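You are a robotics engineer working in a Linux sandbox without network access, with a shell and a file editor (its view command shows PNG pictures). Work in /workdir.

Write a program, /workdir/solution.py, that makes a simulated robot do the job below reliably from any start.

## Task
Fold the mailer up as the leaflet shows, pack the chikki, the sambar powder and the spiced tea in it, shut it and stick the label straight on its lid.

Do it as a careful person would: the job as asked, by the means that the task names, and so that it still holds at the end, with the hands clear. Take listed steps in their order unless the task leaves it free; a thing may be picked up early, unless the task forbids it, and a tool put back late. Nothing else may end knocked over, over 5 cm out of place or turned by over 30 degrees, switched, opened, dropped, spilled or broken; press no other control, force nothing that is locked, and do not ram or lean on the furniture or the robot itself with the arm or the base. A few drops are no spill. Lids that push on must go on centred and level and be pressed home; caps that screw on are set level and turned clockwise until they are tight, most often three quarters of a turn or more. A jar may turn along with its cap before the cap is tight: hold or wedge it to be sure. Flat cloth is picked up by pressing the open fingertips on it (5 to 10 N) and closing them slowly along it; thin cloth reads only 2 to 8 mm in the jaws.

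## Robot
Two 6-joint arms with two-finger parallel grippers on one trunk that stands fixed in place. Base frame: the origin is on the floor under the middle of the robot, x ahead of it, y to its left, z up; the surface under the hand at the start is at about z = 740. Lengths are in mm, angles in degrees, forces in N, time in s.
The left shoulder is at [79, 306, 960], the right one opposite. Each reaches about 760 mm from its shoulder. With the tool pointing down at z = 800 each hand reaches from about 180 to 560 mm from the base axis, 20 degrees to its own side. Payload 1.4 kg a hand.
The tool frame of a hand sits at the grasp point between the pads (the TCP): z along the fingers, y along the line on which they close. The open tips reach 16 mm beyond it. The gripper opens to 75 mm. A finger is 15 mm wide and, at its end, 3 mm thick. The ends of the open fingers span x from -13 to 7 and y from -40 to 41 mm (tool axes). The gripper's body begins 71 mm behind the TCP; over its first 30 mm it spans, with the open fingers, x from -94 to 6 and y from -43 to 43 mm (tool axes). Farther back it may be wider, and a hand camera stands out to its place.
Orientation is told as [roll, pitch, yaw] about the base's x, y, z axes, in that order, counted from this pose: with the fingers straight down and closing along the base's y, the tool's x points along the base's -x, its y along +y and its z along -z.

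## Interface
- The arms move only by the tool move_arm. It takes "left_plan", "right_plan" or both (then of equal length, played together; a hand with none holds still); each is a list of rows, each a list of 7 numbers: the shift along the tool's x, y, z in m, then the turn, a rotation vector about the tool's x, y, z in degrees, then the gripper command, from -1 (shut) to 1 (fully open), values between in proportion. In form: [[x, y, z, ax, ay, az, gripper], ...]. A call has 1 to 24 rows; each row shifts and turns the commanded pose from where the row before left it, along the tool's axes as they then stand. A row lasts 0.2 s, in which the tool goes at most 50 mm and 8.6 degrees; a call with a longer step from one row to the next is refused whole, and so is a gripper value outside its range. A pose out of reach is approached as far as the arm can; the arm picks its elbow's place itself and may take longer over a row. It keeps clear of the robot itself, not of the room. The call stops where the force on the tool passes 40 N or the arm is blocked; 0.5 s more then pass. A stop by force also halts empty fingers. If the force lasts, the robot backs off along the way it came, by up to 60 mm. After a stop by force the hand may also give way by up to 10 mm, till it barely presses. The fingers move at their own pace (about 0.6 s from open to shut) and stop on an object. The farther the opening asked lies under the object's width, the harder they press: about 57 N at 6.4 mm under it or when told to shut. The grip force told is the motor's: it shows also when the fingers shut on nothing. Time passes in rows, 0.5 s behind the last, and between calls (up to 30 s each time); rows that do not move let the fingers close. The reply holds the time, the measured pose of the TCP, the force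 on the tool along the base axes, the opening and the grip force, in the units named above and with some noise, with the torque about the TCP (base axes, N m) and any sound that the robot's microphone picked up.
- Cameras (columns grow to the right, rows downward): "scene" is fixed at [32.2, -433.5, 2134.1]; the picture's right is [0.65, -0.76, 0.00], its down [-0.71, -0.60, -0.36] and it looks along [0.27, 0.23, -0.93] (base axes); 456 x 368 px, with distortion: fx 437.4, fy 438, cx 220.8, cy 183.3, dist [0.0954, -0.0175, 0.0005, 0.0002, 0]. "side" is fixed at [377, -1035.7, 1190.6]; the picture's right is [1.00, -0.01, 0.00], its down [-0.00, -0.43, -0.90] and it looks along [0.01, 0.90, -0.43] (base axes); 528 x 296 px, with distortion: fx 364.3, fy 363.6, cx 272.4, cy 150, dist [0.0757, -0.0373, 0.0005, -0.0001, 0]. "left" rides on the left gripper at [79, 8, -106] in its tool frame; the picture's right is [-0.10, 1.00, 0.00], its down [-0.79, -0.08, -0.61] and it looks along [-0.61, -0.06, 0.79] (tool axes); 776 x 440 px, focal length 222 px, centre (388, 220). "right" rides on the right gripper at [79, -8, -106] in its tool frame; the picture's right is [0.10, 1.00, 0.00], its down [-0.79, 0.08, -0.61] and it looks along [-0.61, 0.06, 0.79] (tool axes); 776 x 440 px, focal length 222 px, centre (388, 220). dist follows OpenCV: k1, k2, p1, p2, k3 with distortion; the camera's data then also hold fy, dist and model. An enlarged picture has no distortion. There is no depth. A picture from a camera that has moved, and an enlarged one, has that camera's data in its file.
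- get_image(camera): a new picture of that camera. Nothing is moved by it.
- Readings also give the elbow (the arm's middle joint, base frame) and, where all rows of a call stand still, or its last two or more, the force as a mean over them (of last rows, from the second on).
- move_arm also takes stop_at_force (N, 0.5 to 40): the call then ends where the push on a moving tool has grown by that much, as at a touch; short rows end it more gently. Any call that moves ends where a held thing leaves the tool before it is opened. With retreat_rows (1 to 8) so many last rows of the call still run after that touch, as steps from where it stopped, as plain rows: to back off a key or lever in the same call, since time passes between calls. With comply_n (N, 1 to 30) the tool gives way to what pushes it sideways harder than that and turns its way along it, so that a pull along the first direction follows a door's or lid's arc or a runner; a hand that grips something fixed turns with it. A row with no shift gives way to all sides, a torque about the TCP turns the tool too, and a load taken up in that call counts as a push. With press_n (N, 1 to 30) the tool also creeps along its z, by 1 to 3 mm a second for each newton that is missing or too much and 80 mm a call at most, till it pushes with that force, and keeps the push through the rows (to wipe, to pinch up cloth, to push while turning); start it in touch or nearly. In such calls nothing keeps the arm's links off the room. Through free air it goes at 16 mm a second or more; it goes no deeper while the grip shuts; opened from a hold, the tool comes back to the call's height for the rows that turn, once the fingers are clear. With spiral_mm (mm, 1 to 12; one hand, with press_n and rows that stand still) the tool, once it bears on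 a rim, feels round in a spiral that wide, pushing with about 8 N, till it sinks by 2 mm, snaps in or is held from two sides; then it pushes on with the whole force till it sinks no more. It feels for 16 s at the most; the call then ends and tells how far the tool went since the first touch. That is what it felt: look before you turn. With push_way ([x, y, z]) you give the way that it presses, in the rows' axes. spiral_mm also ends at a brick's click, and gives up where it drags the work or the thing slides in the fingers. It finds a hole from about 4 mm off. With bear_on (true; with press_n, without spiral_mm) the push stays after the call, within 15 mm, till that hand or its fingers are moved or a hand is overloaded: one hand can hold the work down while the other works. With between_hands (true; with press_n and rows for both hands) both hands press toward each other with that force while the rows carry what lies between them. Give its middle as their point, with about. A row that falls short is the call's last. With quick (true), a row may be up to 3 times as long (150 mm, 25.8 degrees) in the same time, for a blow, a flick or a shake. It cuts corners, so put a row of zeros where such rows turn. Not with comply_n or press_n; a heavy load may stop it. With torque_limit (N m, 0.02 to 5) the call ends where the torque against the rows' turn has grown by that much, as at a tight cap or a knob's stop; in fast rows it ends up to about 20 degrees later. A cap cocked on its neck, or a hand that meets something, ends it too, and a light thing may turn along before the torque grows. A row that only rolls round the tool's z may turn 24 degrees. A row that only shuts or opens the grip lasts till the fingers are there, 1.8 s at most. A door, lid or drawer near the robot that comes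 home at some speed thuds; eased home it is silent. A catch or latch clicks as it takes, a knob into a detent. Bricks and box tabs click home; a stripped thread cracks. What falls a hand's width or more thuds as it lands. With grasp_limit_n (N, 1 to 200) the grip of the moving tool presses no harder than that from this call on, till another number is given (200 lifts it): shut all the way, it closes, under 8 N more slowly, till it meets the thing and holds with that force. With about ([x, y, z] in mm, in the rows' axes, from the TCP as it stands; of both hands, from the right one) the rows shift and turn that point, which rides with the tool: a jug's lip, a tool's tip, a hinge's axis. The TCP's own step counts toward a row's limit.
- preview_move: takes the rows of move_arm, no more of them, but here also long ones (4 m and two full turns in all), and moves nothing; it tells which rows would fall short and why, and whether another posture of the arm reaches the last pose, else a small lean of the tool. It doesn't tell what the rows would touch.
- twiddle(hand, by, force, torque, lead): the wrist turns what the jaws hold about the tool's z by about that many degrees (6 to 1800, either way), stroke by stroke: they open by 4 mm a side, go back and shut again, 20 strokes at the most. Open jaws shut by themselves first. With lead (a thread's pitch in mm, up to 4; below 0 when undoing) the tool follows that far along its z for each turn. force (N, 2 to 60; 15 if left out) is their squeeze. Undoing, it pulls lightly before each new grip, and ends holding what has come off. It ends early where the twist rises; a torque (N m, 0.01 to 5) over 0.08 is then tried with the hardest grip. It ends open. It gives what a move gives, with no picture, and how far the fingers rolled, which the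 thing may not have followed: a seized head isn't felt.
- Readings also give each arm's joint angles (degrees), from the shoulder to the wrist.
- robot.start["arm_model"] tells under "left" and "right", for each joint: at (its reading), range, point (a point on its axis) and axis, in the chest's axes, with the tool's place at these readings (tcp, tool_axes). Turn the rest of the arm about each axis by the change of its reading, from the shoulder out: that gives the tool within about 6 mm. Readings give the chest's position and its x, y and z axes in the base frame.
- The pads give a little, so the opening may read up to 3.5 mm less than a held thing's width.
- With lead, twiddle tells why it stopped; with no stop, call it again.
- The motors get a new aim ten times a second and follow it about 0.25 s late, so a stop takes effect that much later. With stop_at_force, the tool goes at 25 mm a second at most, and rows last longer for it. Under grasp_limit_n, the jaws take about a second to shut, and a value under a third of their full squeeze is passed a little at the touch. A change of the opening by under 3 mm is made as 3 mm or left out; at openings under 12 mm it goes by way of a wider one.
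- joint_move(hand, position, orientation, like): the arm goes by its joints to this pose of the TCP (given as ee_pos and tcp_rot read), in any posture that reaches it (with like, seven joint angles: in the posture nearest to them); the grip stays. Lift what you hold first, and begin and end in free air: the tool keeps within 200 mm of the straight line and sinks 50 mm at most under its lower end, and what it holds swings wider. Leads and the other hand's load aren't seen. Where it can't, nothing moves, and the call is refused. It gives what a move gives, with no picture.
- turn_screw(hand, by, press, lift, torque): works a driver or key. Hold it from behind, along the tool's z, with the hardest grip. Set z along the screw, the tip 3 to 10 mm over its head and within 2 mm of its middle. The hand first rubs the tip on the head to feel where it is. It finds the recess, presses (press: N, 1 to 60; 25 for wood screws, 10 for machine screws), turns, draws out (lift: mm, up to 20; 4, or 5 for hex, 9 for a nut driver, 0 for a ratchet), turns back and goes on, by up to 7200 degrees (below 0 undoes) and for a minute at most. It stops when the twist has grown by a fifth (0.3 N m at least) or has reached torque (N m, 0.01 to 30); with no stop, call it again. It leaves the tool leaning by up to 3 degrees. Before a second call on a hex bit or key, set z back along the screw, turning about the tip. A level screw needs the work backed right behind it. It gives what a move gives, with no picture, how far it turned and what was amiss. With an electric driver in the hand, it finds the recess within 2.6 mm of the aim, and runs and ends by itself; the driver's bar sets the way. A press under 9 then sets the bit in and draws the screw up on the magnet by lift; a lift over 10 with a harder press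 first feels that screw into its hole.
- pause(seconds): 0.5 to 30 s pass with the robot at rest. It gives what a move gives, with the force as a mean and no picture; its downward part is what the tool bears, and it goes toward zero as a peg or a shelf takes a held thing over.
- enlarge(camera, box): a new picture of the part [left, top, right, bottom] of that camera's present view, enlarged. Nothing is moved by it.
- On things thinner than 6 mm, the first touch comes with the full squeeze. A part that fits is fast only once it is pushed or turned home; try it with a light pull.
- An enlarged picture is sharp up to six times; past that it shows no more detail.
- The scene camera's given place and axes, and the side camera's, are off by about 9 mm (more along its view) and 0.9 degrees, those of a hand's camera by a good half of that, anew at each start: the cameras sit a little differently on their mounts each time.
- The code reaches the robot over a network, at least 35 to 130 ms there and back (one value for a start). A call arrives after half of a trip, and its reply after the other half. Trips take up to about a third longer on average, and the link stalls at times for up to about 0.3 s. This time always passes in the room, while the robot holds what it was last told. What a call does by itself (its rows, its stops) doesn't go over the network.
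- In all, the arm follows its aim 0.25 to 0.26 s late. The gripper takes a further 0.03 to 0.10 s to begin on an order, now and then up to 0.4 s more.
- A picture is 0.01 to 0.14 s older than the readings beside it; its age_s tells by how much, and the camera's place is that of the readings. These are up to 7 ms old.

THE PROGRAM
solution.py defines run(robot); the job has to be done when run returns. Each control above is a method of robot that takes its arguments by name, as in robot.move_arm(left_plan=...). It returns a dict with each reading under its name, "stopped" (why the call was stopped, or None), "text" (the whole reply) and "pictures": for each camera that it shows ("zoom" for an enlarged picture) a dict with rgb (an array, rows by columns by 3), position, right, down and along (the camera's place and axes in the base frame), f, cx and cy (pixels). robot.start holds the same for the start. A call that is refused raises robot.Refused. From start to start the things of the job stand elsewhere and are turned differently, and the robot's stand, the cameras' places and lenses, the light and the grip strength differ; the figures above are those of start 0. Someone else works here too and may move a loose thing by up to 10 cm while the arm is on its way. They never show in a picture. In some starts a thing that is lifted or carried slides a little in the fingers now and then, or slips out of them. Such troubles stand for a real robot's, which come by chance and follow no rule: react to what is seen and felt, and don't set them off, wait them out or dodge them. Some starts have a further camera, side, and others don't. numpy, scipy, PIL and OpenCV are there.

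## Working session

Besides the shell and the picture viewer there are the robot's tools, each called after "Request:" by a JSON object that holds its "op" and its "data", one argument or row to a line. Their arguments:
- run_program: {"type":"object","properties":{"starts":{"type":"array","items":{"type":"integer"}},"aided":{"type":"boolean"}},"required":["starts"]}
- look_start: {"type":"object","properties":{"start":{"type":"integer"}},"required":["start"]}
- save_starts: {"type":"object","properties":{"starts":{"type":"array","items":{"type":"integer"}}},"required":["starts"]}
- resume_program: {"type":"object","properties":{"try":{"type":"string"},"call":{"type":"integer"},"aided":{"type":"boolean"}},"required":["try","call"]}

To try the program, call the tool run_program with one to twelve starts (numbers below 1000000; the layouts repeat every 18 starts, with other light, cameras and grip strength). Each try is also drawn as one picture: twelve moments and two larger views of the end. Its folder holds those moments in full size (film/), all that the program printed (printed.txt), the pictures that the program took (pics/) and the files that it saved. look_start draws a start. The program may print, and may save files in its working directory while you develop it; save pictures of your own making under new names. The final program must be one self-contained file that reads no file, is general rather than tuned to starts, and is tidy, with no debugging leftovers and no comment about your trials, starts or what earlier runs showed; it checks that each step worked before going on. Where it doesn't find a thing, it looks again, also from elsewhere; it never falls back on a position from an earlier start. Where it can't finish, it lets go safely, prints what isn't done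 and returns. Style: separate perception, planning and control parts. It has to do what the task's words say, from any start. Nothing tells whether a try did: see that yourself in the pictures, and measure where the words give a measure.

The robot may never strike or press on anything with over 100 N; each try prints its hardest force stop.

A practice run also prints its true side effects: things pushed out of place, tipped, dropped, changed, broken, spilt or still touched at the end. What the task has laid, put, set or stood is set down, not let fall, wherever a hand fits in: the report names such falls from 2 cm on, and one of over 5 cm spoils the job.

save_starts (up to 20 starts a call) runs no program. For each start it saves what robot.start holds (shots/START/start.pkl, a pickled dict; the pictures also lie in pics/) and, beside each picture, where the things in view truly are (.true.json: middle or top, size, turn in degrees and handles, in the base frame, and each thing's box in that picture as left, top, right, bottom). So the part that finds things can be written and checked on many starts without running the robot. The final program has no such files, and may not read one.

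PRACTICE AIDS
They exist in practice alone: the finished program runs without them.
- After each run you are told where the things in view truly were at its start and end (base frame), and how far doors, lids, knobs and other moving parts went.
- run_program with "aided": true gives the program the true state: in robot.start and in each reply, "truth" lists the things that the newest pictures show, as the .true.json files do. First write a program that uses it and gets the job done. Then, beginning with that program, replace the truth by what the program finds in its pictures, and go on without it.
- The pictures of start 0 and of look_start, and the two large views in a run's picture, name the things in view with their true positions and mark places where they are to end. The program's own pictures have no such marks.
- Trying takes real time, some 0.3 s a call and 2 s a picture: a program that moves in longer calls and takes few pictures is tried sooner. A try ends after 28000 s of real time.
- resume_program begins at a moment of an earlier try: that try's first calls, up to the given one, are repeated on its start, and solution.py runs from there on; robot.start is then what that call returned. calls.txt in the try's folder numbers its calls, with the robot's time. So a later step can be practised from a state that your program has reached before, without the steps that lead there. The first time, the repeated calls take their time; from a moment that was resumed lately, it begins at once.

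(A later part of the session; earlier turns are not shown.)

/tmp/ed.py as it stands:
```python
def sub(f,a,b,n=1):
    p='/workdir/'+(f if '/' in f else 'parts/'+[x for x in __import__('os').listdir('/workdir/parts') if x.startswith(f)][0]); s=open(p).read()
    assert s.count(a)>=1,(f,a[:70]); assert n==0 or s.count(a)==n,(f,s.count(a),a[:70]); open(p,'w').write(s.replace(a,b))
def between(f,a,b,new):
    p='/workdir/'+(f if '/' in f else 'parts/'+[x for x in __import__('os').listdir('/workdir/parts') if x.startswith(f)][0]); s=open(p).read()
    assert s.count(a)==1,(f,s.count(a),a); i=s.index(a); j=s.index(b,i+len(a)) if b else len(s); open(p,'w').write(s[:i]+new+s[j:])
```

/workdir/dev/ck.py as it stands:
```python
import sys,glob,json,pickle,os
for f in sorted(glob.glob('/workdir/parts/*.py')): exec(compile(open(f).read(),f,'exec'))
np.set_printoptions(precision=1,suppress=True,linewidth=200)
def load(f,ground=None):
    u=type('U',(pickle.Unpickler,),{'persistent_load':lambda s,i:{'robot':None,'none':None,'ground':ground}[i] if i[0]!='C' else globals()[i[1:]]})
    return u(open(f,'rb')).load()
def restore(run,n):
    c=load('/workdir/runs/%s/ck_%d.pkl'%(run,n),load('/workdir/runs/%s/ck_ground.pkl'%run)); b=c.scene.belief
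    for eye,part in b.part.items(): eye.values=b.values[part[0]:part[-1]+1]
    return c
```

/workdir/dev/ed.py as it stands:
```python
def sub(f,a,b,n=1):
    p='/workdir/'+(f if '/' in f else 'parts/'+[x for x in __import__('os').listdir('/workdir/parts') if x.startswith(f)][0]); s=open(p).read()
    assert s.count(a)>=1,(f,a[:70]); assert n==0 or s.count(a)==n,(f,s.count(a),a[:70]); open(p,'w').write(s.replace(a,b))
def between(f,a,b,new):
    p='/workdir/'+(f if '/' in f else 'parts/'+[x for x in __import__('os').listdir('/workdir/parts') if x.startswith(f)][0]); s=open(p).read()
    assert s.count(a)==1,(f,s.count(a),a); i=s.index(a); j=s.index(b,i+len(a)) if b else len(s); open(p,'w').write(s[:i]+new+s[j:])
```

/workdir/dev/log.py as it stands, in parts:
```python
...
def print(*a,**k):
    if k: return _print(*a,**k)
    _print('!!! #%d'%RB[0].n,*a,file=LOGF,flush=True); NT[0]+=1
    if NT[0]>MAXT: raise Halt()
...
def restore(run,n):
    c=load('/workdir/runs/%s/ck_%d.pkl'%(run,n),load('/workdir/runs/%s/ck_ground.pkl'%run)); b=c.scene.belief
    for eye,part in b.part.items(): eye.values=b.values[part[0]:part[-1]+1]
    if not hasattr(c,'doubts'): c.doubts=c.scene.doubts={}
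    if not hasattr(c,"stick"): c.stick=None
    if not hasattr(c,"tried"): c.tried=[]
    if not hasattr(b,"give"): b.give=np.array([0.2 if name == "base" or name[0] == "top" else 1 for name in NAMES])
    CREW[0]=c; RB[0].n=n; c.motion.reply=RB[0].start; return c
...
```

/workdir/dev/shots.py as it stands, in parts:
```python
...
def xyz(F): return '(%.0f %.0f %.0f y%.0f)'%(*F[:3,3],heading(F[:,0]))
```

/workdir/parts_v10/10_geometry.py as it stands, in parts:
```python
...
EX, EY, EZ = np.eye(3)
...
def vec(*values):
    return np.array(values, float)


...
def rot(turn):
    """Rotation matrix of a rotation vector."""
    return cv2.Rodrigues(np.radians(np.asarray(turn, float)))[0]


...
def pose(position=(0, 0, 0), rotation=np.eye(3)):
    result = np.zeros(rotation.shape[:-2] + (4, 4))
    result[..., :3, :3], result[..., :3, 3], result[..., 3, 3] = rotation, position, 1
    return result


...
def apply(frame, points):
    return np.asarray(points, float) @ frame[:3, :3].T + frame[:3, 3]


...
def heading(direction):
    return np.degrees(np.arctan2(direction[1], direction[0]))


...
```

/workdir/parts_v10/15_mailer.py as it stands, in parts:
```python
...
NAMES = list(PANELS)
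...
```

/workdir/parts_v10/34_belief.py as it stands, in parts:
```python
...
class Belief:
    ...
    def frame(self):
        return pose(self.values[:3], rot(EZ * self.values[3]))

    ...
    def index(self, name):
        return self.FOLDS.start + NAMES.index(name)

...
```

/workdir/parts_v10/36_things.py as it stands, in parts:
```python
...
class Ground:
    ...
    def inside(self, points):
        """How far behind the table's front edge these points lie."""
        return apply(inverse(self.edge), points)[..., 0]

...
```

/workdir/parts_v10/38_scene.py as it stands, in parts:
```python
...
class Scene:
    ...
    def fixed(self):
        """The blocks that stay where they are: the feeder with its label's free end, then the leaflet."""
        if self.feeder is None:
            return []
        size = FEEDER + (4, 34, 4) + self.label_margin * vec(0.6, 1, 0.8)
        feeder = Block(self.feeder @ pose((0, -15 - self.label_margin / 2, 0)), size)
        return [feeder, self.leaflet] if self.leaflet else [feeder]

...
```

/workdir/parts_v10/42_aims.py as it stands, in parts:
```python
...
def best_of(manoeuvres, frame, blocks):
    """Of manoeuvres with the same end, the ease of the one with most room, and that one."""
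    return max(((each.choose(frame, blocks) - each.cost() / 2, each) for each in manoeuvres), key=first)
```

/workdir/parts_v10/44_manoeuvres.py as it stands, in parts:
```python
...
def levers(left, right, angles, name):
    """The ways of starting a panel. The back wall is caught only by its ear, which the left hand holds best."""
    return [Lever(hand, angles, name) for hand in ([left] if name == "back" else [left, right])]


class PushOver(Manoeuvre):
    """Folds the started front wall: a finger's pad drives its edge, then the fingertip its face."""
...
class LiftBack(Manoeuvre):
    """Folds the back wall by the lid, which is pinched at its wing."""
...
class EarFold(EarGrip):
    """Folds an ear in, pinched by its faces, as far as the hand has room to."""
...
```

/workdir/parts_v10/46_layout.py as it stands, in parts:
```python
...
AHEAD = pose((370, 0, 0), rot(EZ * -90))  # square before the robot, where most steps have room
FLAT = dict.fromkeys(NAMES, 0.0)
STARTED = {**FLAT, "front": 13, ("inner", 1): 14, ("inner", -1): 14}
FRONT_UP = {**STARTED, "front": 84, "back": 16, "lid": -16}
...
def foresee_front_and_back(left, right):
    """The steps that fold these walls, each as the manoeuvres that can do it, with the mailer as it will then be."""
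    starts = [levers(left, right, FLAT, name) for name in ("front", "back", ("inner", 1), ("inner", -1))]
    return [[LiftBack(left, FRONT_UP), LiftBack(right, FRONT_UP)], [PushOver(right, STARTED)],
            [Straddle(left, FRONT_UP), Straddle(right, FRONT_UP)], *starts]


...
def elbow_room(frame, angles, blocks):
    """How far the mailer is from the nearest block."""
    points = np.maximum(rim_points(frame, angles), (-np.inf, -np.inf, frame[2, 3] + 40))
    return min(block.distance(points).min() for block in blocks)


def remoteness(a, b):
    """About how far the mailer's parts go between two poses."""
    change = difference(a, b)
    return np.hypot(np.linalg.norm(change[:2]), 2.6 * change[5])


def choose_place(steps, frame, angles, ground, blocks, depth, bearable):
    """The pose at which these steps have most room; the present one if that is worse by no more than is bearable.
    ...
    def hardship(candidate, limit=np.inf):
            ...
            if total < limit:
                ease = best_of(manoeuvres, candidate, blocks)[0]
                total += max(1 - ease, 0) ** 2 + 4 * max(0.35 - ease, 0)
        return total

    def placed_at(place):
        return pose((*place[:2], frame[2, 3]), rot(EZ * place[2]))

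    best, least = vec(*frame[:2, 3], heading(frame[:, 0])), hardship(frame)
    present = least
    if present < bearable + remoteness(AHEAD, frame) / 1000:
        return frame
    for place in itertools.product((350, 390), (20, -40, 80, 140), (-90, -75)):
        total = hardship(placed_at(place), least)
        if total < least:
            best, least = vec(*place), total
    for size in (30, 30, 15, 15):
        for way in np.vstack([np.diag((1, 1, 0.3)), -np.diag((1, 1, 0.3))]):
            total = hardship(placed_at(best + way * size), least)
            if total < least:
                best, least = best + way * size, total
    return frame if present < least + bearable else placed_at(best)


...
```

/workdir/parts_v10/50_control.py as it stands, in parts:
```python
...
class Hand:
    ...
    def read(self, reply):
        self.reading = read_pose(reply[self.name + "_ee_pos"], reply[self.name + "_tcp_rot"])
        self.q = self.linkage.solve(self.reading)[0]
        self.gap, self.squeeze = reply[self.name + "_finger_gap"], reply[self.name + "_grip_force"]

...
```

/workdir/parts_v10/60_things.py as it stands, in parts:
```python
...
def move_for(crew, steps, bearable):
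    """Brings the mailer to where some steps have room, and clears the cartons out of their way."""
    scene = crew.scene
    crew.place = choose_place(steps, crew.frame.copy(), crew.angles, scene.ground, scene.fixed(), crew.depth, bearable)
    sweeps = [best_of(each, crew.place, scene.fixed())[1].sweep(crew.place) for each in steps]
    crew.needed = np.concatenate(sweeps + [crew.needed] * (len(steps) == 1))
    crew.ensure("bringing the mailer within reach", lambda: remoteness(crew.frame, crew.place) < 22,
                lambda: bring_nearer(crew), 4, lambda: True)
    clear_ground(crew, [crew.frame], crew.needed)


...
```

```bash
cd /workdir && cat > /tmp/e1.py <<'E'
exec(open('dev/ed.py').read())
between('46','    for place in itertools.product((350, 390)','    return frame if present < least + bearable','''    for places in PLACES:
        for place in itertools.product(*places):
            total = hardship(placed_at(place), least)
            if total < least:
                best, least = vec(*place), total
        for size in (30, 30, 15, 15):
            for way in np.vstack([np.diag((1, 1, 0.3)), -np.diag((1, 1, 0.3))]):
                total = hardship(placed_at(best + way * size), least)
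                if total < least:
                    best, least = best + way * size, total
        if least < 1:
            break
''')
sub('46','''FLAT = dict.fromkeys(NAMES, 0.0)
''','''PLACES = [((350, 390), (20, -40, 80, 140), (-90, -75)),  # x, y and heading: the usual ones, then for a crowded table
          ((315, 345), (-20, 20, 60, 100), (-105, -90, -60, -45))]
FLAT = dict.fromkeys(NAMES, 0.0)
''')
E
python3 /tmp/e1.py && grep -h "   place" runs/09[67]_start*/log.txt | sort | uniq -c | sort -rn | head -0
cat > /tmp/cmp.py <<'E'
exec(open('dev/shots.py').read())
import time
ALL=list(PLACES)
def both(tag,steps,c,bear):
    sc=c.scene; out=[]
    for pl in (ALL[:1],ALL):
        PLACES[:]=pl; t=time.time()
        F=choose_place(steps,c.frame.copy(),c.angles,sc.ground,sc.fixed(),c.depth,bear)
        out.append((xyz(F),' '.join('%.2f'%best_of(x,F,sc.fixed())[0] for x in steps),'er%d'%elbow_room(F,c.angles,sc.fixed()),'in%d'%sc.ground.inside(apply(F,[(-98,0,0),(98,0,0)])).min(),'%.1fs'%(time.time()-t)))
    if out[0][0]!=out[1][0]: print(tag,'now',xyz(c.frame),'\n    old',*out[0],'\n    new',*out[1],flush=True)
for run in sys.argv[1:]:
    L=open(f'runs/{run}/log.txt').read()
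    cks=sorted(int(re.findall(r'ck_(\d+)',f)[0]) for f in glob.glob(f'runs/{run}/ck_[0-9]*.pkl'))
    print(run,flush=True)
    c=restore(run,cks[0]); both('  foresee fb',foresee_front_and_back(*c.hands),c,0.1)
    seen=set()
    for m in re.finditer(r'== #(\d+) \S+ \S+ (start_panel|fold_front|fold_back|fold_ear|raise_side|roll_side) ?(.*)',L):
        n,op,a=int(m[1]),m[2],m[3].split()
        if (op,*a) in seen or n not in cks: continue
        seen.add((op,*a)); c=restore(run,n); an=c.angles
        H={'L':c.left,'R':c.right}
        if op=='start_panel':
            name={'i+':('inner',1),'i-':('inner',-1)}.get(a[0],a[0]); st=[levers(*c.hands,an,name)]
        elif op=='fold_front': st=[[PushOver(c.right,an)]]
        elif op=='fold_back': st=[[LiftBack(h,an) for h in c.hands]]
        elif op=='fold_ear':
            name=({'f':'front ear','b':'back ear'}[a[1][0]],1 if a[1][-1]=='+' else -1); st=[[EarFold(H[a[0]],an,name)]]
        else: continue
        both('  %d %s %s'%(n,op,a),st,c,0.45)
E
(python3 /tmp/cmp.py $(ls runs | grep ^097_) > /tmp/c1.txt 2>&1 &) ; timeout 560 python3 /tmp/cmp.py $(ls runs | grep ^096_) > /tmp/c2.txt 2>&1; cat /tmp/c1.txt /tmp/c2.txt
```

```text
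097_start74
097_start76
097_start77
097_start78
097_start81
097_start82
097_start83
097_start84
097_start85
097_start86
097_start88
096_start54
096_start55
096_start57
096_start59
096_start60
096_start61
096_start62
096_start63
096_start65
096_start66
096_start69
096_start70
  221 fold_ear ['R', 'be+'] now (361 10 739 y-96) 
    old (380 80 739 y-90) 0.27 er23 in230 1.1s 
    new (345 45 739 y-105) 0.54 er41 in169 3.5s
```

```bash
cd /workdir && cat /tmp/c1.txt | tail -5; sed -n 47,104p runs/097_start86/log.txt | cut -c1-220; cat > /tmp/a86.py <<'E'
exec(open('dev/shots.py').read())
c=restore('097_start86',76); sc=c.scene; print(c.depth,xyz(c.frame),xyz(sc.ground.edge))
steps=[levers(*c.hands,c.angles,'front')]
def P_(p): return pose((*p[:2],c.frame[2,3]),rot(EZ*p[2]))
print(best_of(steps[0],c.frame,sc.fixed()))
for yaw in (-105,-90,-75,-60,-45):
    print('yaw',yaw)
    for x in (310,325,340,355,370):
        row=[]
        for y in (0,40,80,120,160):
            F=P_((x,y,yaw)); er=elbow_room(F,c.angles,sc.fixed())
            row.append('%4d/%4d/%5.2f'%(sc.ground.inside(apply(F,[(-98,0,0),(98,0,0)])).min(),er,best_of(steps[0],F,sc.fixed())[0]))
        print(x,'  '.join(row))
print(xyz(choose_place(steps,c.frame.copy(),c.angles,sc.ground,sc.fixed(),c.depth,0.45)))
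E
python3 /tmp/a86.py; grep -n "depth" parts/*.py
```

```text
097_start84
097_start85
097_start86
097_start88
097_start89
== #34 t73 cpu18 shove 
    #37 look L True q0.87/290 d [-1.1 -0.5 -0. ] E(243 15 -88) T(255 18 -88 t0) 
    #38 look R True q0.86/316 d [ 0.3  0.1 -0.2] E(243 15 -88) T(255 18 -88 t0) 
     #39 go L [-127.4  130.3   10. ] e [-0.7 -1.9 -2.2] trim [0.6 1.5 1.8] F [ 0.4 -0.3  0.4] g0.0 
     #40 go R [127.4 130.3  10. ] e [ 4.1 -0.6  0.8] trim [-3.3  0.5 -0.6] F [0.1 0.1 1.1] g0.0 
    #44 look L True q0.87/314 d [-6.  12.5 -0.1] E(333 66 -72) T(344 66 -73 t0) 
    #45 look R True q0.89/289 d [-2.3 -3.4 -2.2] E(334 66 -72) T(344 66 -73 t0) 
   -> E(334 66 -72) T(344 66 -73 t0) 
== #45 t91 cpu20 start_panel i+
   place (304 81 -68)
   plan_shove ('(304 81 -68)', [(array([-156. ,   65.5]), 't0>-180,c180'), (array([156. ,  65.5]), 't0>-180,c-160')])
== #45 t91 cpu25 shove 
    #48 look L True q0.89/253 d [0.  0.  0.1] E(334 66 -72) T(344 66 -73 t0) 
    #49 look R True q0.93/184 d [-2.5  1.8 -0.2] E(334 66 -72) T(344 66 -73 t0) 
     #50 go L [-167.3   76.8   10. ] e [-0.7 -2.4 -1. ] trim [0.5 1.9 0.8] F [ 0.5 -0.2  1.5] g0.0 
     #51 go R [167.3  76.8  10. ] e [ 2.3 -0.8  0.5] trim [-1.8  0.6 -0.4] F [-0.9 -0.   1.4] g0.0 
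    #55 look L True q0.87/274 d [-10.5 -11.4   0.1] E(313 76 -69) T(325 75 -69 t0) 
    #56 look R True q0.94/215 d [ 1.2  0.3 -0.1] E(313 76 -69) T(325 75 -69 t0) 
   -> E(313 76 -69) T(325 75 -69 t0) 
   choose Lever R 0.74 (1,0,0) 
    #58 look R True q0.92/232 d [-1.4  1.1  0.3] E(312 76 -69) T(325 75 -69 t0) 
     #59 go R [170.1   0.   13. ] e [ 1.8 -1.4 -0.5] trim [-1.3  1.   0. ] F [-0.9  0.5  0.2] g66.8 
     #60 go R [183.4   0.    2.4] e [ 0.  -2.4 -3.7] trim [-1.3  1.   0. ] F [ 0.4  0.3 19. ] g66.6 
     #61 go R [178.9   0.    2.6] e [-0.4 -2.3 -3.2] trim [-1.3  1.   0. ] F [ 3.8  0.8 18.2] g57.4 
     #62 go R [170.1   0.    3. ] e [-2.9 -2.  -1.4] trim [0. 0. 0.] F [ 7.6 -4.6 17.5] g56.7 i+=39
     #64 go R [170.1   0.    3. ] e [ 6.3 -1.7  2.1] trim [0. 0. 0.] F [-0.4  0.9  4.2] g66.6 i+=12 t+=-2
     #65 go R [170.1   0.   63. ] e [ 0.6 -3.  -1.7] trim [0. 0. 0.] F [ 0.4 -4.6 -1.3] g66.8 
    #66 look R True q0.87/286 d [-1.3  1.  -0.2] E(311 74 -69) T(325 74 -69 t0) i+=13/14
   -> E(311 74 -69) T(325 74 -69 t0) i+=13/14
== #66 t133 cpu28 start_panel i-
   choose Lever L 0.97 (-1,0,15) 
    #68 look L True q0.90/282 d [0.2 1.  0. ] E(311 74 -69) T(325 74 -69 t0) 
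     #69 go L [-170.1    7.2   13. ] e [-0.1 -2.8 -2.1] trim [0.1 2.  0. ] F [-1.2 -0.3  2.1] g66.1 
     #70 go L [-183.4    7.2    2.4] e [-1.6  2.6 -2. ] trim [0.1 2.  0. ] F [ 0.9  0.2 16.6] g65.9 
     #71 go L [-178.9    7.2    2.6] e [-2.1  2.  -2.3] trim [0.1 2.  0. ] F [-4.8 -0.6 15.3] g56.5 
     #72 go L [-170.1    7.2    3. ] e [ 0.8  2.3 -0.1] trim [0. 0. 0.] F [-8.6 -1.4 18.5] g56.5 i-=39
     #74 go L [-170.1    7.2    3. ] e [-5.1 -0.2  2. ] trim [0. 0. 0.] F [-1.8  0.1  6.4] g66.1 t-=-2 i-=13
     #75 go L [-170.1    7.2   63. ] e [ 1.3 -0.5 -0.6] trim [0. 0. 0.] F [ 0.9  0.3 -0.7] g66.2 
    #76 look L True q0.89/336 d [ 0.6  0.4 -0.4] E(310 75 -69) T(325 75 -69 t0) i-=13/14
   -> E(310 75 -69) T(325 75 -69 t0) i+=13/14 i-=13/14
== #76 t155 cpu29 start_panel front
   place (310 60 -65)
   choose Lever R 0.15 (-1,78,0) 0.1robot 0.3J4
    #78 look R True q0.83/255 d [ 0.6 -0.3  0.4] E(311 75 -69) T(325 75 -69 t0) 
     #79 go R [ 78. -61.  13.] e [ 2.3 -0.3 15.3] trim [-1.6  0.2  0. ] F [ 1.1 -1.   1.3] g66.8 
     #80 go R [ 78.  -74.4   2.4] e [ 2.2 -0.3 25.3] trim [-1.6  0.2  0. ] F [0.6 0.4 0.4] g66.8 
     #81 go R [ 78.  -69.9   2.6] e [-6.9 22.  31.4] trim [-1.6  0.2  0. ] F [-0.5 -0.8 -0.1] g45.7 
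     #82 go R [ 78. -61.   7.] e [-8.8 31.  66.1] trim [-1.6  0.2  0. ] F [-2.   2.  -0.3] g67.3 
     #83 go R [ 78. -61.  13.] e [-10.   32.7  67.7] trim [  5.4 -16.    0. ] F [ 1.3 -1.6 -1.1] g67.3 
     #84 go R [ 78.  -74.5   2.6] e [-1.4  7.8 51.4] trim [  5.4 -16.    0. ] F [-0.3 -0.2  0.9] g67.3 
     #85 go R [ 78.  -69.9   2.7] e [-7.3 26.6 55. ] trim [  5.4 -16.    0. ] F [ 0.2 -0.1  0.5] g46.4 
     #86 go R [ 78. -61.   7.] e [-10.3  32.2  92.8] trim [  5.4 -16.    0. ] F [-2.4  2.5  0. ] g67.3 
     #87 go R [ 78. -61.  13.] e [-10.5  33.8  95.6] trim [ 12.8 -16.    0. ] F [ 0.3 -0.  -0.8] g67.3 
     #88 go R [ 78.  -74.5   2.8] e [ 8.8  3.1 45.6] trim [ 12.8 -16.    0. ] F [-0.4 -0.1  1.6] g67.3 
     #89 go R [ 78.  -69.9   2.8] e [-1.4 22.1 52.5] trim [ 12.8 -16.    0. ] F [ 0.6 -1.2 -0.5] g46.4 
!!! #89 starting the front wall: the fingers shut on nothing
   park L
   park R
95 (310 75 742 y-69) (186 0 742 y2)
(np.float64(0.07757839202477834), <__main__.Lever object at 0x7fcc9b4a1bd0>)
yaw -105
310   95/   0/-0.11    96/  27/ 0.69    98/  18/ 0.94    99/   8/ 0.94   100/   0/ 0.93
325  110/   1/ 0.57   111/  13/ 0.57   113/   4/ 1.23   114/  -4/ 1.30   115/ -13/ 1.30
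340  125/   0/ 0.88   126/   0/ 1.23   128/  -9/ 1.23   129/ -18/ 1.30   130/ -27/ 1.30
355  140/   2/ 1.30   141/  -5/ 1.30   143/ -22/ 1.29   144/ -32/ 1.30   145/ -41/ 1.30
370  155/  -7/ 1.30   156/ -12/ 1.30   158/ -36/ 1.23   159/ -45/ 1.30   160/ -54/ 1.30
yaw -90
310  120/  -4/-0.57   121/   8/-0.57   123/   6/-0.39   124/  -2/-0.39   126/ -11/-0.39
325  135/ -18/ 0.49   136/  -5/ 0.49   138/  -7/ 0.49   139/ -16/ 0.48   141/ -25/ 0.48
340  150/ -33/ 1.17   151/ -11/ 1.17   153/ -20/ 1.17   154/ -30/ 1.17   156/ -39/ 1.17
355  165/ -40/ 1.23   166/ -25/ 1.30   168/ -34/ 1.30   169/ -43/ 1.30   171/ -52/ 1.30
370  180/ -40/ 1.09   181/ -39/ 1.17   183/ -48/ 1.30   184/ -57/ 1.30   186/ -58/ 1.30
yaw -75
310  101/ -36/ 0.52   103/  -8/-0.22   104/  10/-0.11   106/   1/-0.09   107/  -7/-0.09
325  116/ -39/ 0.57   118/  -9/ 0.57   119/  -3/ 0.59   121/ -12/ 0.57   122/ -21/ 0.10
340  131/ -37/ 0.97   133/ -10/ 0.90   134/ -16/ 0.86   136/ -25/ 0.86   137/ -34/ 0.86
355  146/ -40/ 1.30   148/ -21/ 1.30   149/ -30/ 1.30   151/ -39/ 1.30   152/ -48/ 1.30
370  161/ -40/ 1.30   163/ -34/ 1.30   164/ -44/ 1.30   166/ -53/ 1.30   167/ -59/ 1.30
yaw -60
310   77/ -35/ 1.03    79/ -12/ 0.74    80/   6/ 0.66    82/  -2/ 0.22    83/ -11/-0.40
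325   92/ -39/ 0.94    94/  -8/ 0.51    95/  -7/ 0.42    97/ -16/ 0.42    98/ -25/ 0.42
340  107/ -40/ 0.74   109/ -11/ 0.77   110/ -21/ 0.77   112/ -30/ 0.77   113/ -39/ 0.77
355  122/ -36/ 0.83   124/ -25/ 0.83   125/ -34/ 0.83   127/ -43/ 0.83   128/ -52/ 0.83
370  137/ -31/ 1.30   139/ -39/ 1.30   140/ -48/ 1.30   142/ -57/ 1.30   143/ -59/ 1.30
yaw -45
310   57/  -9/ 0.74    58/  27/ 0.43    59/  20/ 0.43    61/  11/ 0.43    62/   2/ 0.43
325   72/  -5/ 0.75    73/  16/ 0.75    74/   7/ 0.75    76/  -1/ 0.75    77/ -11/ 0.75
340   87/  -1/ 0.77    88/   2/ 0.77    89/  -6/ 0.77    91/ -15/ 0.77    92/ -24/ 0.77
355  102/  -9/ 0.77   103/ -11/ 0.77   104/ -20/ 0.77   106/ -29/ 0.77   107/ -38/ 0.77
370  117/ -15/ 0.90   118/ -24/ 0.90   119/ -33/ 0.90   121/ -42/ 0.90   122/ -52/ 0.90
(310 60 742 y-65)
parts/30_camera.py:30:        self.robot_depth = np.full(self.rgb.shape[:2], 1e4, np.float32)
parts/30_camera.py:54:                    cv2.ellipse(self.robot_depth, (int(pixel[0]), int(pixel[1])), axes, heading(centre), 0, 360,
parts/30_camera.py:60:        return inside & (self.at(pixels, self.robot_depth, cv2.INTER_NEAREST) > points[..., 2])
parts/36_things.py:40:        self.open = np.pad(view.robot_depth[2:-2, 2:-2] > 1000, 2)
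parts/46_layout.py:62:def choose_place(steps, frame, angles, ground, blocks, depth, bearable):
parts/46_layout.py:65:    depth: how far behind the table's edge the middle of the base is to lie.
parts/46_layout.py:68:        total = (max(depth - ground.inside(apply(candidate, [(-98, 0, 0), (98, 0, 0)])).min(), 0) / 25) ** 2
parts/55_crew.py:33:        self.depth = 95  # how far behind the table's edge it has to lie
parts/60_things.py:221:    crew.place = choose_place(steps, crew.frame.copy(), crew.angles, scene.ground, scene.fixed(), crew.depth, bearable)
parts/70_job.py:57:    crew.depth = 50
```

```bash
cd /workdir && cat > /tmp/e1.py <<'E'
exec(open('dev/ed.py').read())
sub('46','''        for place in itertools.product(*places):
            total = hardship(placed_at(place), least)
            if total < least:
                best, least = vec(*place), total
        for size in (30, 30, 15, 15):
            for way in np.vstack([np.diag((1, 1, 0.3)), -np.diag((1, 1, 0.3))]):
                total = hardship(placed_at(best + way * size), least)
                if total < least:
                    best, least = best + way * size, total
        if least < 1:
''','''        for place in itertools.product(*places):
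            consider(vec(*place))
        for size in (30, 30, 15, 15):
            for way in np.vstack([np.diag((1, 1, 0.3)), -np.diag((1, 1, 0.3))]):
                consider(best + way * size)
        if least < 0.6:
''')
sub('46','''    best, least = vec(*frame[:2, 3], heading(frame[:, 0])), hardship(frame)
''','''    def consider(place):
        nonlocal best, least
        total = hardship(placed_at(place), least) if remoteness(frame, placed_at(place)) > NEAR + 3 else np.inf
        if total < least:
            best, least = place, total

    best, least = vec(*frame[:2, 3], heading(frame[:, 0])), hardship(frame)
''')
sub('46','''FLAT = dict.fromkeys(NAMES, 0.0)
''','''NEAR = 22  # so near its place, the mailer isn't moved
FLAT = dict.fromkeys(NAMES, 0.0)
''')
sub('60','crew.place) < 22,','crew.place) < NEAR,')
E
grep -n "NEAR\b" parts/*.py; python3 /tmp/e1.py
cat > /tmp/e2.py <<'E'
s=open('/tmp/cmp.py').read()
s=s.replace("ALL=list(PLACES)","new_cp=choose_place\nsrc=open('parts_v10/46_layout.py').read(); exec(src[src.index('def choose_place'):src.index('# Corners in the flat')]); old_cp=choose_place")
s=s.replace("for pl in (ALL[:1],ALL):\n        PLACES[:]=pl; t=time.time()\n        F=choose_place(","for cp in (old_cp,new_cp):\n        t=time.time()\n        F=cp(")
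open('/tmp/cmp.py','w').write(s)
E
python3 /tmp/e2.py
(python3 /tmp/cmp.py $(ls runs | grep ^097_) > /tmp/c1.txt 2>&1 &) ; timeout 560 python3 /tmp/cmp.py $(ls runs | grep ^096_) > /tmp/c2.txt 2>&1; sleep 20; cat /tmp/c1.txt /tmp/c2.txt
```

```text
parts/30_camera.py:39:    def at(self, pixels, image=None, how=cv2.INTER_LINEAR):
097_start74
  103 fold_front [] now (336 -40 740 y-79) 
    old (336 -40 740 y-79) 0.37 er7 in166 0.2s 
    new (315 20 740 y-45) 0.96 er20 in95 0.3s
  153 fold_back [] now (341 -40 740 y-78) 
    old (326 -25 740 y-82) 0.85 er11 in162 0.9s 
    new (315 -10 740 y-86) 0.85 er18 in157 1.4s
097_start76
097_start77
097_start78
097_start81
  126 fold_back [] now (348 112 740 y-76) 
    old (363 112 740 y-71) 0.56 er17 in112 1.3s 
    new (348 112 740 y-76) 0.27 er7 in104 1.1s
097_start82
097_start83
097_start84
097_start85
  130 fold_back [] now (411 121 738 y-90) 
    old (426 121 738 y-95) 0.53 er81 in99 1.5s 
    new (411 121 738 y-90) 0.32 er98 in85 0.8s
097_start86
  45 start_panel ['i+'] now (334 66 742 y-72) 
    old (304 81 742 y-68) 1.02 er11 in86 0.1s 
    new (304 81 742 y-77) 0.77 er15 in101 0.2s
  76 start_panel ['front'] now (310 75 742 y-69) 
    old (310 60 742 y-65) 0.70 er8 in87 0.2s 
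    new (330 35 742 y-110) 0.98 er22 in109 0.4s
097_start88
  206 fold_ear ['R', 'be+'] now (345 -6 739 y-92) 
    old (380 80 739 y-90) 0.34 er24 in230 1.2s 
    new (345 45 739 y-105) 0.66 er42 in169 2.9s
097_start89
096_start54
096_start55
096_start57
096_start59
096_start60
096_start61
096_start62
096_start63
  45 start_panel ['i+'] now (347 116 739 y-78) 
    old (350 125 739 y-75) 1.05 er19 in104 0.1s 
    new (350 140 739 y-75) 1.05 er34 in104 0.1s
  57 start_panel ['i-'] now (348 114 739 y-78) 
    old (350 125 739 y-75) 1.14 er19 in104 0.1s 
    new (350 140 739 y-80) 1.30 er21 in111 0.1s
  67 start_panel ['front'] now (347 114 739 y-78) 
    old (350 125 739 y-75) 1.30 er19 in104 0.1s 
    new (350 140 739 y-80) 1.30 er21 in111 0.1s
  81 fold_front [] now (347 114 739 y-78) 
    old (350 125 739 y-75) 1.19 er19 in104 0.1s 
    new (350 140 739 y-80) 1.17 er21 in111 0.1s
  104 start_panel ['back'] now (348 114 739 y-78) 
    old (350 125 739 y-75) 1.26 er19 in104 0.1s 
    new (350 140 739 y-80) 1.28 er21 in111 0.1s
  241 fold_ear ['L', 'fe-'] now (365 3 739 y-90) 
    old (350 -10 739 y-90) 1.30 er14 in132 0.3s 
    new (360 -25 739 y-90) 1.27 er18 in142 0.2s
  256 fold_ear ['L', 'be-'] now (362 4 739 y-89) 
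    old (365 5 739 y-99) 1.06 er17 in135 0.2s 
    new (365 -25 739 y-90) 1.06 er14 in147 0.2s
096_start65
  206 fold_ear ['R', 'be+'] now (332 115 741 y-85) 
    old (332 130 741 y-76) 0.43 er50 in106 0.9s 
    new (302 100 741 y-85) 0.64 er89 in92 0.7s
096_start66
096_start69
096_start70
  221 fold_ear ['R', 'be+'] now (361 10 739 y-96) 
    old (380 80 739 y-90) 0.27 er23 in230 0.7s 
    new (345 45 739 y-105) 0.54 er41 in169 1.9s
```

```bash
cd /workdir && cat > /tmp/e1.py <<'E'
exec(open('dev/ed.py').read())
between('46','    def consider(place):','    return frame if present < least + bearable','''    def consider(place):
        nonlocal best, least
        if not cramped or remoteness(frame, placed_at(place)) > NEAR + 3:
            total = hardship(placed_at(place), least)
            if total < least:
                best, least = place, total

    best, least = vec(*frame[:2, 3], heading(frame[:, 0])), hardship(frame)
    present = least
    if present < bearable + remoteness(AHEAD, frame) / 1000:
        return frame
    cramped = any(best_of(manoeuvres, frame, blocks)[0] < 0.3 for manoeuvres in steps)
    for places in PLACES:
        for place in itertools.product(*places):
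            consider(vec(*place))
        for size in (30, 30, 15, 15):
            for way in np.vstack([np.diag((1, 1, 0.3)), -np.diag((1, 1, 0.3))]):
                consider(best + way * size)
        if least < 0.6 or not cramped:
            break
''')
E
python3 /tmp/e1.py
(python3 /tmp/cmp.py $(ls runs | grep ^097_) > /tmp/c1.txt 2>&1 &) ; timeout 560 python3 /tmp/cmp.py $(ls runs | grep ^096_) > /tmp/c2.txt 2>&1; sleep 20; grep -hv "^09" /tmp/c1.txt /tmp/c2.txt; cat parts/55_crew.py
```

```text
  126 fold_back [] now (348 112 740 y-76) 
    old (363 112 740 y-71) 0.56 er17 in112 1.7s 
    new (348 112 740 y-76) 0.27 er7 in104 1.4s
  45 start_panel ['i+'] now (334 66 742 y-72) 
    old (304 81 742 y-68) 1.02 er11 in86 0.2s 
    new (304 81 742 y-77) 0.77 er15 in101 0.2s
  76 start_panel ['front'] now (310 75 742 y-69) 
    old (310 60 742 y-65) 0.70 er8 in87 0.2s 
    new (330 35 742 y-110) 0.98 er22 in109 0.3s
  206 fold_ear ['R', 'be+'] now (345 -6 739 y-92) 
    old (380 80 739 y-90) 0.34 er24 in230 0.7s 
    new (345 45 739 y-105) 0.66 er42 in169 2.3s
  206 fold_ear ['R', 'be+'] now (332 115 741 y-85) 
    old (332 130 741 y-76) 0.43 er50 in106 0.7s 
    new (302 100 741 y-85) 0.64 er89 in92 0.6s
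  221 fold_ear ['R', 'be+'] now (361 10 739 y-96) 
    old (380 80 739 y-90) 0.27 er23 in230 0.7s 
    new (345 45 739 y-105) 0.54 er41 in169 1.9s


# ============================================================================
# Control: what the two hands do in any step
# ============================================================================

VIEWS = [(310, 150, 0), (360, 300, 18), (400, 130, 25), (300, 400, 5)]  # x, y and pitch of the hands for an overview


class Trouble(Exception):
    """Something in a step didn't go as planned."""


class Unfinished(Exception):
    """A step couldn't be done."""


def require(condition, trouble):
    if not condition:
        raise Trouble(trouble)


class Crew:
    """The two hands at the mailer. Their aims are given in its frame."""

    def __init__(self, robot):
        self.robot, self.motion = robot, Motion(robot)
        self.left, self.right = self.hands = self.motion.hands
        self.scene = Scene(robot, self.hands)
        self.frame, self.angles = self.scene.frame, self.scene.angles
        self.before, self.guesses = {}, []  # the mailer's shape before the present manoeuvre, and some it may leave
        self.place = self.needed = None  # where the mailer is to lie, and the balls of the arms at work there
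        self.depth = 95  # how far behind the table's edge it has to lie
        self.immovable = set()  # the cartons that couldn't be moved aside
        self.carry = self.stick = None  # the manoeuvre of a hand that holds a carton, or the label
        self.tried, self.pinned = [], False  # the ways in which the label has been reached for; whether it is laid
        self.doubts = self.scene.doubts

    def other(self, hand):
        return self.right if hand is self.left else self.left

    def local(self, thing):
        """A pose or an aim of the base frame in the mailer's."""
        return thing.into(inverse(self.frame)) if isinstance(thing, Aim) else inverse(self.frame) @ thing

    def here(self, hand):
        """The aim that a hand stands at, without its push."""
        return self.local(hand.aim).moved(-hand.trim).pressing(0)

    def miss(self, hand, aim):
        return apply(self.local(hand.tcp), aim.on) - aim.place

    def wait(self, seconds):
        self.motion.take(self.robot.pause(seconds=seconds))

    # ---- moving

    def go(self, hand, *aims, gain=0.0, may_stop=False, **options):
        """Goes through some aims; a share of what the last is missed by is made up for from then on."""
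        way = [aim.moved(hand.trim).into(self.frame) for aim in aims]
        gap = arm_gap(self.other(hand).balls(), np.array([hand.balls_at(aim) for aim in way[::-3]]))
        require(may_stop or gap > -5, "the arms would meet")
        stop = self.motion.go(hand, way, **options)
        require(may_stop or not stop, stop)
        hand.trim = (hand.trim - gain * self.miss(hand, aims[-1])).clip(-16, 16) * (not stop)
        return stop

    def strain(self, hand, *aims, **options):
        """As go; but it is no trouble if the arm can't give all of the push. Tells whether it couldn't."""
        stop = self.go(hand, *aims, may_stop=True, **options)
        require(not stop or "blocked" in stop, stop)
        return bool(stop)

    def insist(self, hand, *aims, **options):
        """As go; but where the fingers only lose touch with something, it starts again. Tells of other stops."""
        for _ in range(3):
            trim = hand.trim
            stop = self.go(hand, *aims, may_stop=True, **options)
            if not stop or "left the tool" not in stop:
                return stop
            hand.trim = trim
        return None

    def ease_off(self, hand, *aims, **options):
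        """Goes back through some aims, and on the way stops making up for what was missed."""
        trim, hand.trim = hand.trim, np.zeros(3)
        self.go(hand, *[aim.moved(trim * part) for aim, part in zip(aims, np.linspace(1, 0, len(aims)))], **options)

    def together(self, ways, step=20, turn=5):
        """Both hands go through as many aims each, in step."""
        rows, last = {hand: [] for hand in ways}, {hand: hand.aim for hand in ways}
        for goals in zip(*ways.values()):
            goals = {hand: goal.moved(hand.trim).into(self.frame) for hand, goal in zip(ways, goals)}
            count = max(len(spaced(last[hand], [goal], step, turn)) for hand, goal in goals.items())
            for hand, goal in goals.items():
                rows[hand] += [last[hand].toward(goal, (i + 1) / count) for i in range(count)]
            last = goals
        stop = self.motion.play(rows)
        require(not stop, stop)

    def grip(self, hand, aim, least=1.0, rows=4, **options):
        """Shuts the fingers, which must stop on something."""
        self.go(hand, *[aim] * rows, **options)
        require(hand.gap > least, "the fingers shut on nothing")

    def swing(self, hand, aim, make_way=True):
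        """Goes to an aim through free air, round whatever is in the way."""
        self.release(hand)
        goal, other = aim.into(self.frame), self.other(hand)
        if make_way:
            self.make_way(other, hand.balls_at(goal))
        room = Room(self.frame, self.angles, self.scene.blocks(), other.balls())
        way, _ = route(room, hand.errors, hand.aim_q, hand.errors.reading_for(goal.tcp)[0],
                       max(goal.gap, hand.gap), hand.load)
        hand.trim = np.zeros(3)
        options = {"grasp_limit_n": 200} if hand.load is None else {}
        stop = self.motion.travel(hand, way, goal, **options) or self.motion.resync(hand)
        require(not stop, stop)

    def make_way(self, hand, balls):
        if hand.hold is None and arm_gap(hand.balls(), balls) < 40:
            self.park(hand, balls)

    def park(self, hand, balls=None, frames=()):
        """Takes a hand to its own side of the mailer, from where its camera sees it.

        There it is clear of some balls, and of the mailer in some further poses.
        """
        (x, y), balls = self.frame[:2, 3], self.other(hand).balls() if balls is None else balls
        rooms = [Room(frame, self.angles, self.scene.blocks(), balls) for frame in (self.frame, *frames)]
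        aims = [Aim((np.clip(x - 10, 320, 400), hand.sign * (np.clip(hand.sign * y + 230, 200, 400) + out), 875 + up),
                    rot(EX * hand.sign * -15) @ stance(90 * hand.sign), 75 if hand.load is None else 0)
                for out, up in ((0, 0), (60, 30), (130, 50), (220, 60), (300, 60))]
        self.swing(hand, self.local(roomiest(hand, aims, rooms)), make_way=False)

    # ---- looking

    def look(self, hand, guesses=()):
        require(self.scene.look(hand, guesses) is not False, "the mailer isn't where it was")

    def approach(self, hand, aim, guesses=()):
        """Swings to an aim, given as a function, and looks; again if what it depends on has moved."""
        for _ in range(3):
            goal = aim().into(self.frame)
            self.swing(hand, aim())
            self.look(hand, guesses)
            if np.linalg.norm(aim().into(self.frame).place - goal.place) < 15:
                return
        raise Trouble("the mailer keeps moving")

    def inspect(self, hand, expected, spread=8, failures=(), if_gone=None):
        """Looks at what a manoeuvre has done to some creases; from farther off too if they don't show.

        failures: other angles that it may have left; if_gone: what to do first if the mailer isn't in its place.
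        """
        self.scene.expect(expected, spread)
        self.motion.resync(hand)
        found = self.scene.look(hand, failures)
        if found is False and if_gone:
            if_gone()
        if not found or min(map(self.scene.belief.spread, expected)) > 0.6 * spread:
            self.park(hand)
            self.look(hand, failures)

    def short_of(self, expected):
        """Shapes that the present manoeuvre leaves if it does nothing, too little or too much."""
        return between(self.before, expected, (0, 0.35, 0.7, 1.3))

    def overview(self, x, y, pitch):
        """Shots of both cameras from high above the table."""
        for hand in self.hands:
            goal = Aim((x, hand.sign * y, 988), rot(EY * -pitch) @ FINGERS_DOWN, 75 if hand.load is None else 0)
            self.swing(hand, self.local(goal), make_way=False)
        return [self.scene.snap(hand) for hand in self.hands]

    # ---- holding the mailer

    def choose(self, manoeuvre, other_arm=None):
        ease = manoeuvre.choose(self.frame, self.scene.blocks(), other_arm)
        require(ease > -0.7, "there is no room for the hand")
        return ease

    def engage(self, manoeuvre, holder=None, force=17, other_arm=None):
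        """Readies a manoeuvre: its hand is freed, and the other one holds the mailer or keeps out of the way."""
        self.choose(manoeuvre, other_arm)
        self.release(manoeuvre.hand)
        other, sweep, shapes = self.other(manoeuvre.hand), manoeuvre.sweep(self.frame), manoeuvre.shapes()
        self.before, self.guesses = dict(self.angles), []
        if holder is None:
            self.release(other)
            self.make_way(other, sweep)
        elif not self.still_holds(holder, sweep, shapes):
            self.release(other)
            holder.changes = shapes
            self.choose(holder, sweep)
            self.take_hold(holder, force)
        self.guesses = between(self.angles, shapes[-1], np.linspace(0, 1, 7))
        return manoeuvre

    def still_holds(self, holder, sweep, shapes):
        """Whether a hand holds the mailer in this way already, and can stay through a manoeuvre."""
        hand = holder.hand
        rooms = [Room(self.frame, {**self.angles, **shape}, (), sweep, holder.touched) for shape in shapes]
        return (type(hand.hold) is type(holder) and hand.hold.touched == holder.touched
                and all(min(room.eases(hand.balls(), holder.working).values()) > 0.5 for room in rooms))

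    def take_hold(self, holder, force):
        take = {Press: self.press, Straddle: self.straddle, EarGrip: self.hold_ear, WallGrip: self.hold_wall}
        take[type(holder)](holder.hand, holder, force)
        holder.hand.hold = holder

    def press(self, hand, press, force):
        aim = press.aim()
        if aim.place[2] > 10:
            self.approach(hand, lambda: aim.backed(35))
        else:
            self.swing(hand, aim.backed(35))
        self.go(hand, aim.moved(EZ * 8), gain=0.8)
        trim = hand.trim
        if self.strain(hand, aim, aim.pressing(force), step=4):
            hand.trim = trim
            self.go(hand, aim.pressing(0.6 * force), step=4)

    def straddle(self, hand, straddle, force):
        self.approach(hand, lambda: straddle.aim(-45, 115, 75))
        self.go(hand, straddle.aim(-45, 40, 75), step=30)
        self.go(hand, straddle.aim(-50, 8, 75), straddle.aim(-52, 0, 75, 3), step=8)
        self.go(hand, straddle.aim(-57, 0, 30, 3), *[straddle.aim(-59, 0, 0, 3)] * 3, straddle.aim(-59, 0, 0, force),
                step=15)
        require(hand.gap > 1, "the fingers shut on nothing")
        self.scene.expect({"base": 0}, 1, 6)

    def hold_ear(self, hand, grip, force):
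        self.approach(hand, lambda: grip.aim(22, 50))
        self.go(hand, grip.aim(22, 30), gain=0.8)
        self.go(hand, grip.aim(22), gain=0.5)
        self.grip(hand, grip.aim(0))
        way = zip(np.linspace(self.angles[grip.wall], grip.UPRIGHT, 6), np.linspace(3, force, 6))
        self.go(hand, *[grip.aim(0, 0, {grip.wall: angle}).pressing(share) for angle, share in way])
        self.scene.expect({grip.wall: grip.UPRIGHT}, 4)

    def keep_upright(self, hand):
        """If a hand holds an ear, turns it till the other hand's camera shows that ear's wall upright."""
        grip = hand.hold
        for _ in range(3 * isinstance(grip, EarGrip)):
            off = grip.UPRIGHT - self.angles[grip.wall]
            if abs(off) < 1.3:
                return
            self.go(hand, self.local(hand.aim).moved(-hand.trim).into(PANELS[grip.wall].bend(off)))
            self.scene.expect({grip.wall: grip.UPRIGHT}, 3, 1)
            self.look(self.other(hand))

    def hold_wall(self, hand, grip, force):
        self.approach(hand, lambda: grip.aim(32, 50))
        self.go(hand, grip.aim(32, 32), gain=0.8)
        self.go(hand, grip.aim(32), gain=0.5)
        self.grip(hand, grip.aim(0), 5)
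        self.go(hand, grip.aim(0).pressing(force))

    def release(self, hand):
        if hand.hold is not None:
            self.withdraw(hand, hand.hold.leeway)

    def withdraw(self, hand, distance):
        """Ends a hand's push, lets go of the mailer if it grips it, and draws back along its fingers."""
        aim, hand.hold = self.here(hand), None
        way = [aim]
        if hand.load is None and 1 < hand.gap < 70 and (hand.gap < 15 or hand.gap > aim.gap + 0.8):
            aim = aim.but(gap=min(hand.gap + 22, 75))
            way += [aim] * 3
        self.insist(hand, *way, aim.moved(EZ * 2), aim.moved(EZ * 5), aim.moved(EZ * 5).backed(distance))

    # ---- checking

    def attempt(self, what, action):
        try:
            action()
        except Trouble as trouble:
            print(f"{what}: {trouble}")
            self.recover()

    def ensure(self, what, done, action, tries=3, enough=None):
        """Acts till a step is seen to be done. If it never is, goes on only if what was reached is enough."""
        for _ in range(tries):
            if done():
                return
            self.attempt(what, action)
        if not (enough or done)():
            raise Unfinished(what)

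    def stand_clear(self):
        """Takes both hands off whatever they touch, and to the sides."""
        for hand in sorted(self.hands, key=lambda each: each.hold is not None):
            room = Room(self.frame, self.angles, self.scene.blocks())
            if hand.hold is not None or room.gap(hand.balls()) < 12:
                self.withdraw(hand, 70)
        for hand in self.hands:
            try:
                self.park(hand)
            except Trouble:
                self.withdraw(hand, 50)

    def recover(self):
        """Stands clear, and looks at the mailer afresh."""
        self.stand_clear()
        self.scene.belief.loosen(10, 4, 8)
        if not all([self.scene.look(hand, self.guesses) for hand in self.hands]):
            try:
                self.scene.seek_mailer(self.overview(*VIEWS[0]), self.scene.belief.values[3] + np.r_[-60:61:4], 200)
            except Trouble:
                self.stand_clear()
```

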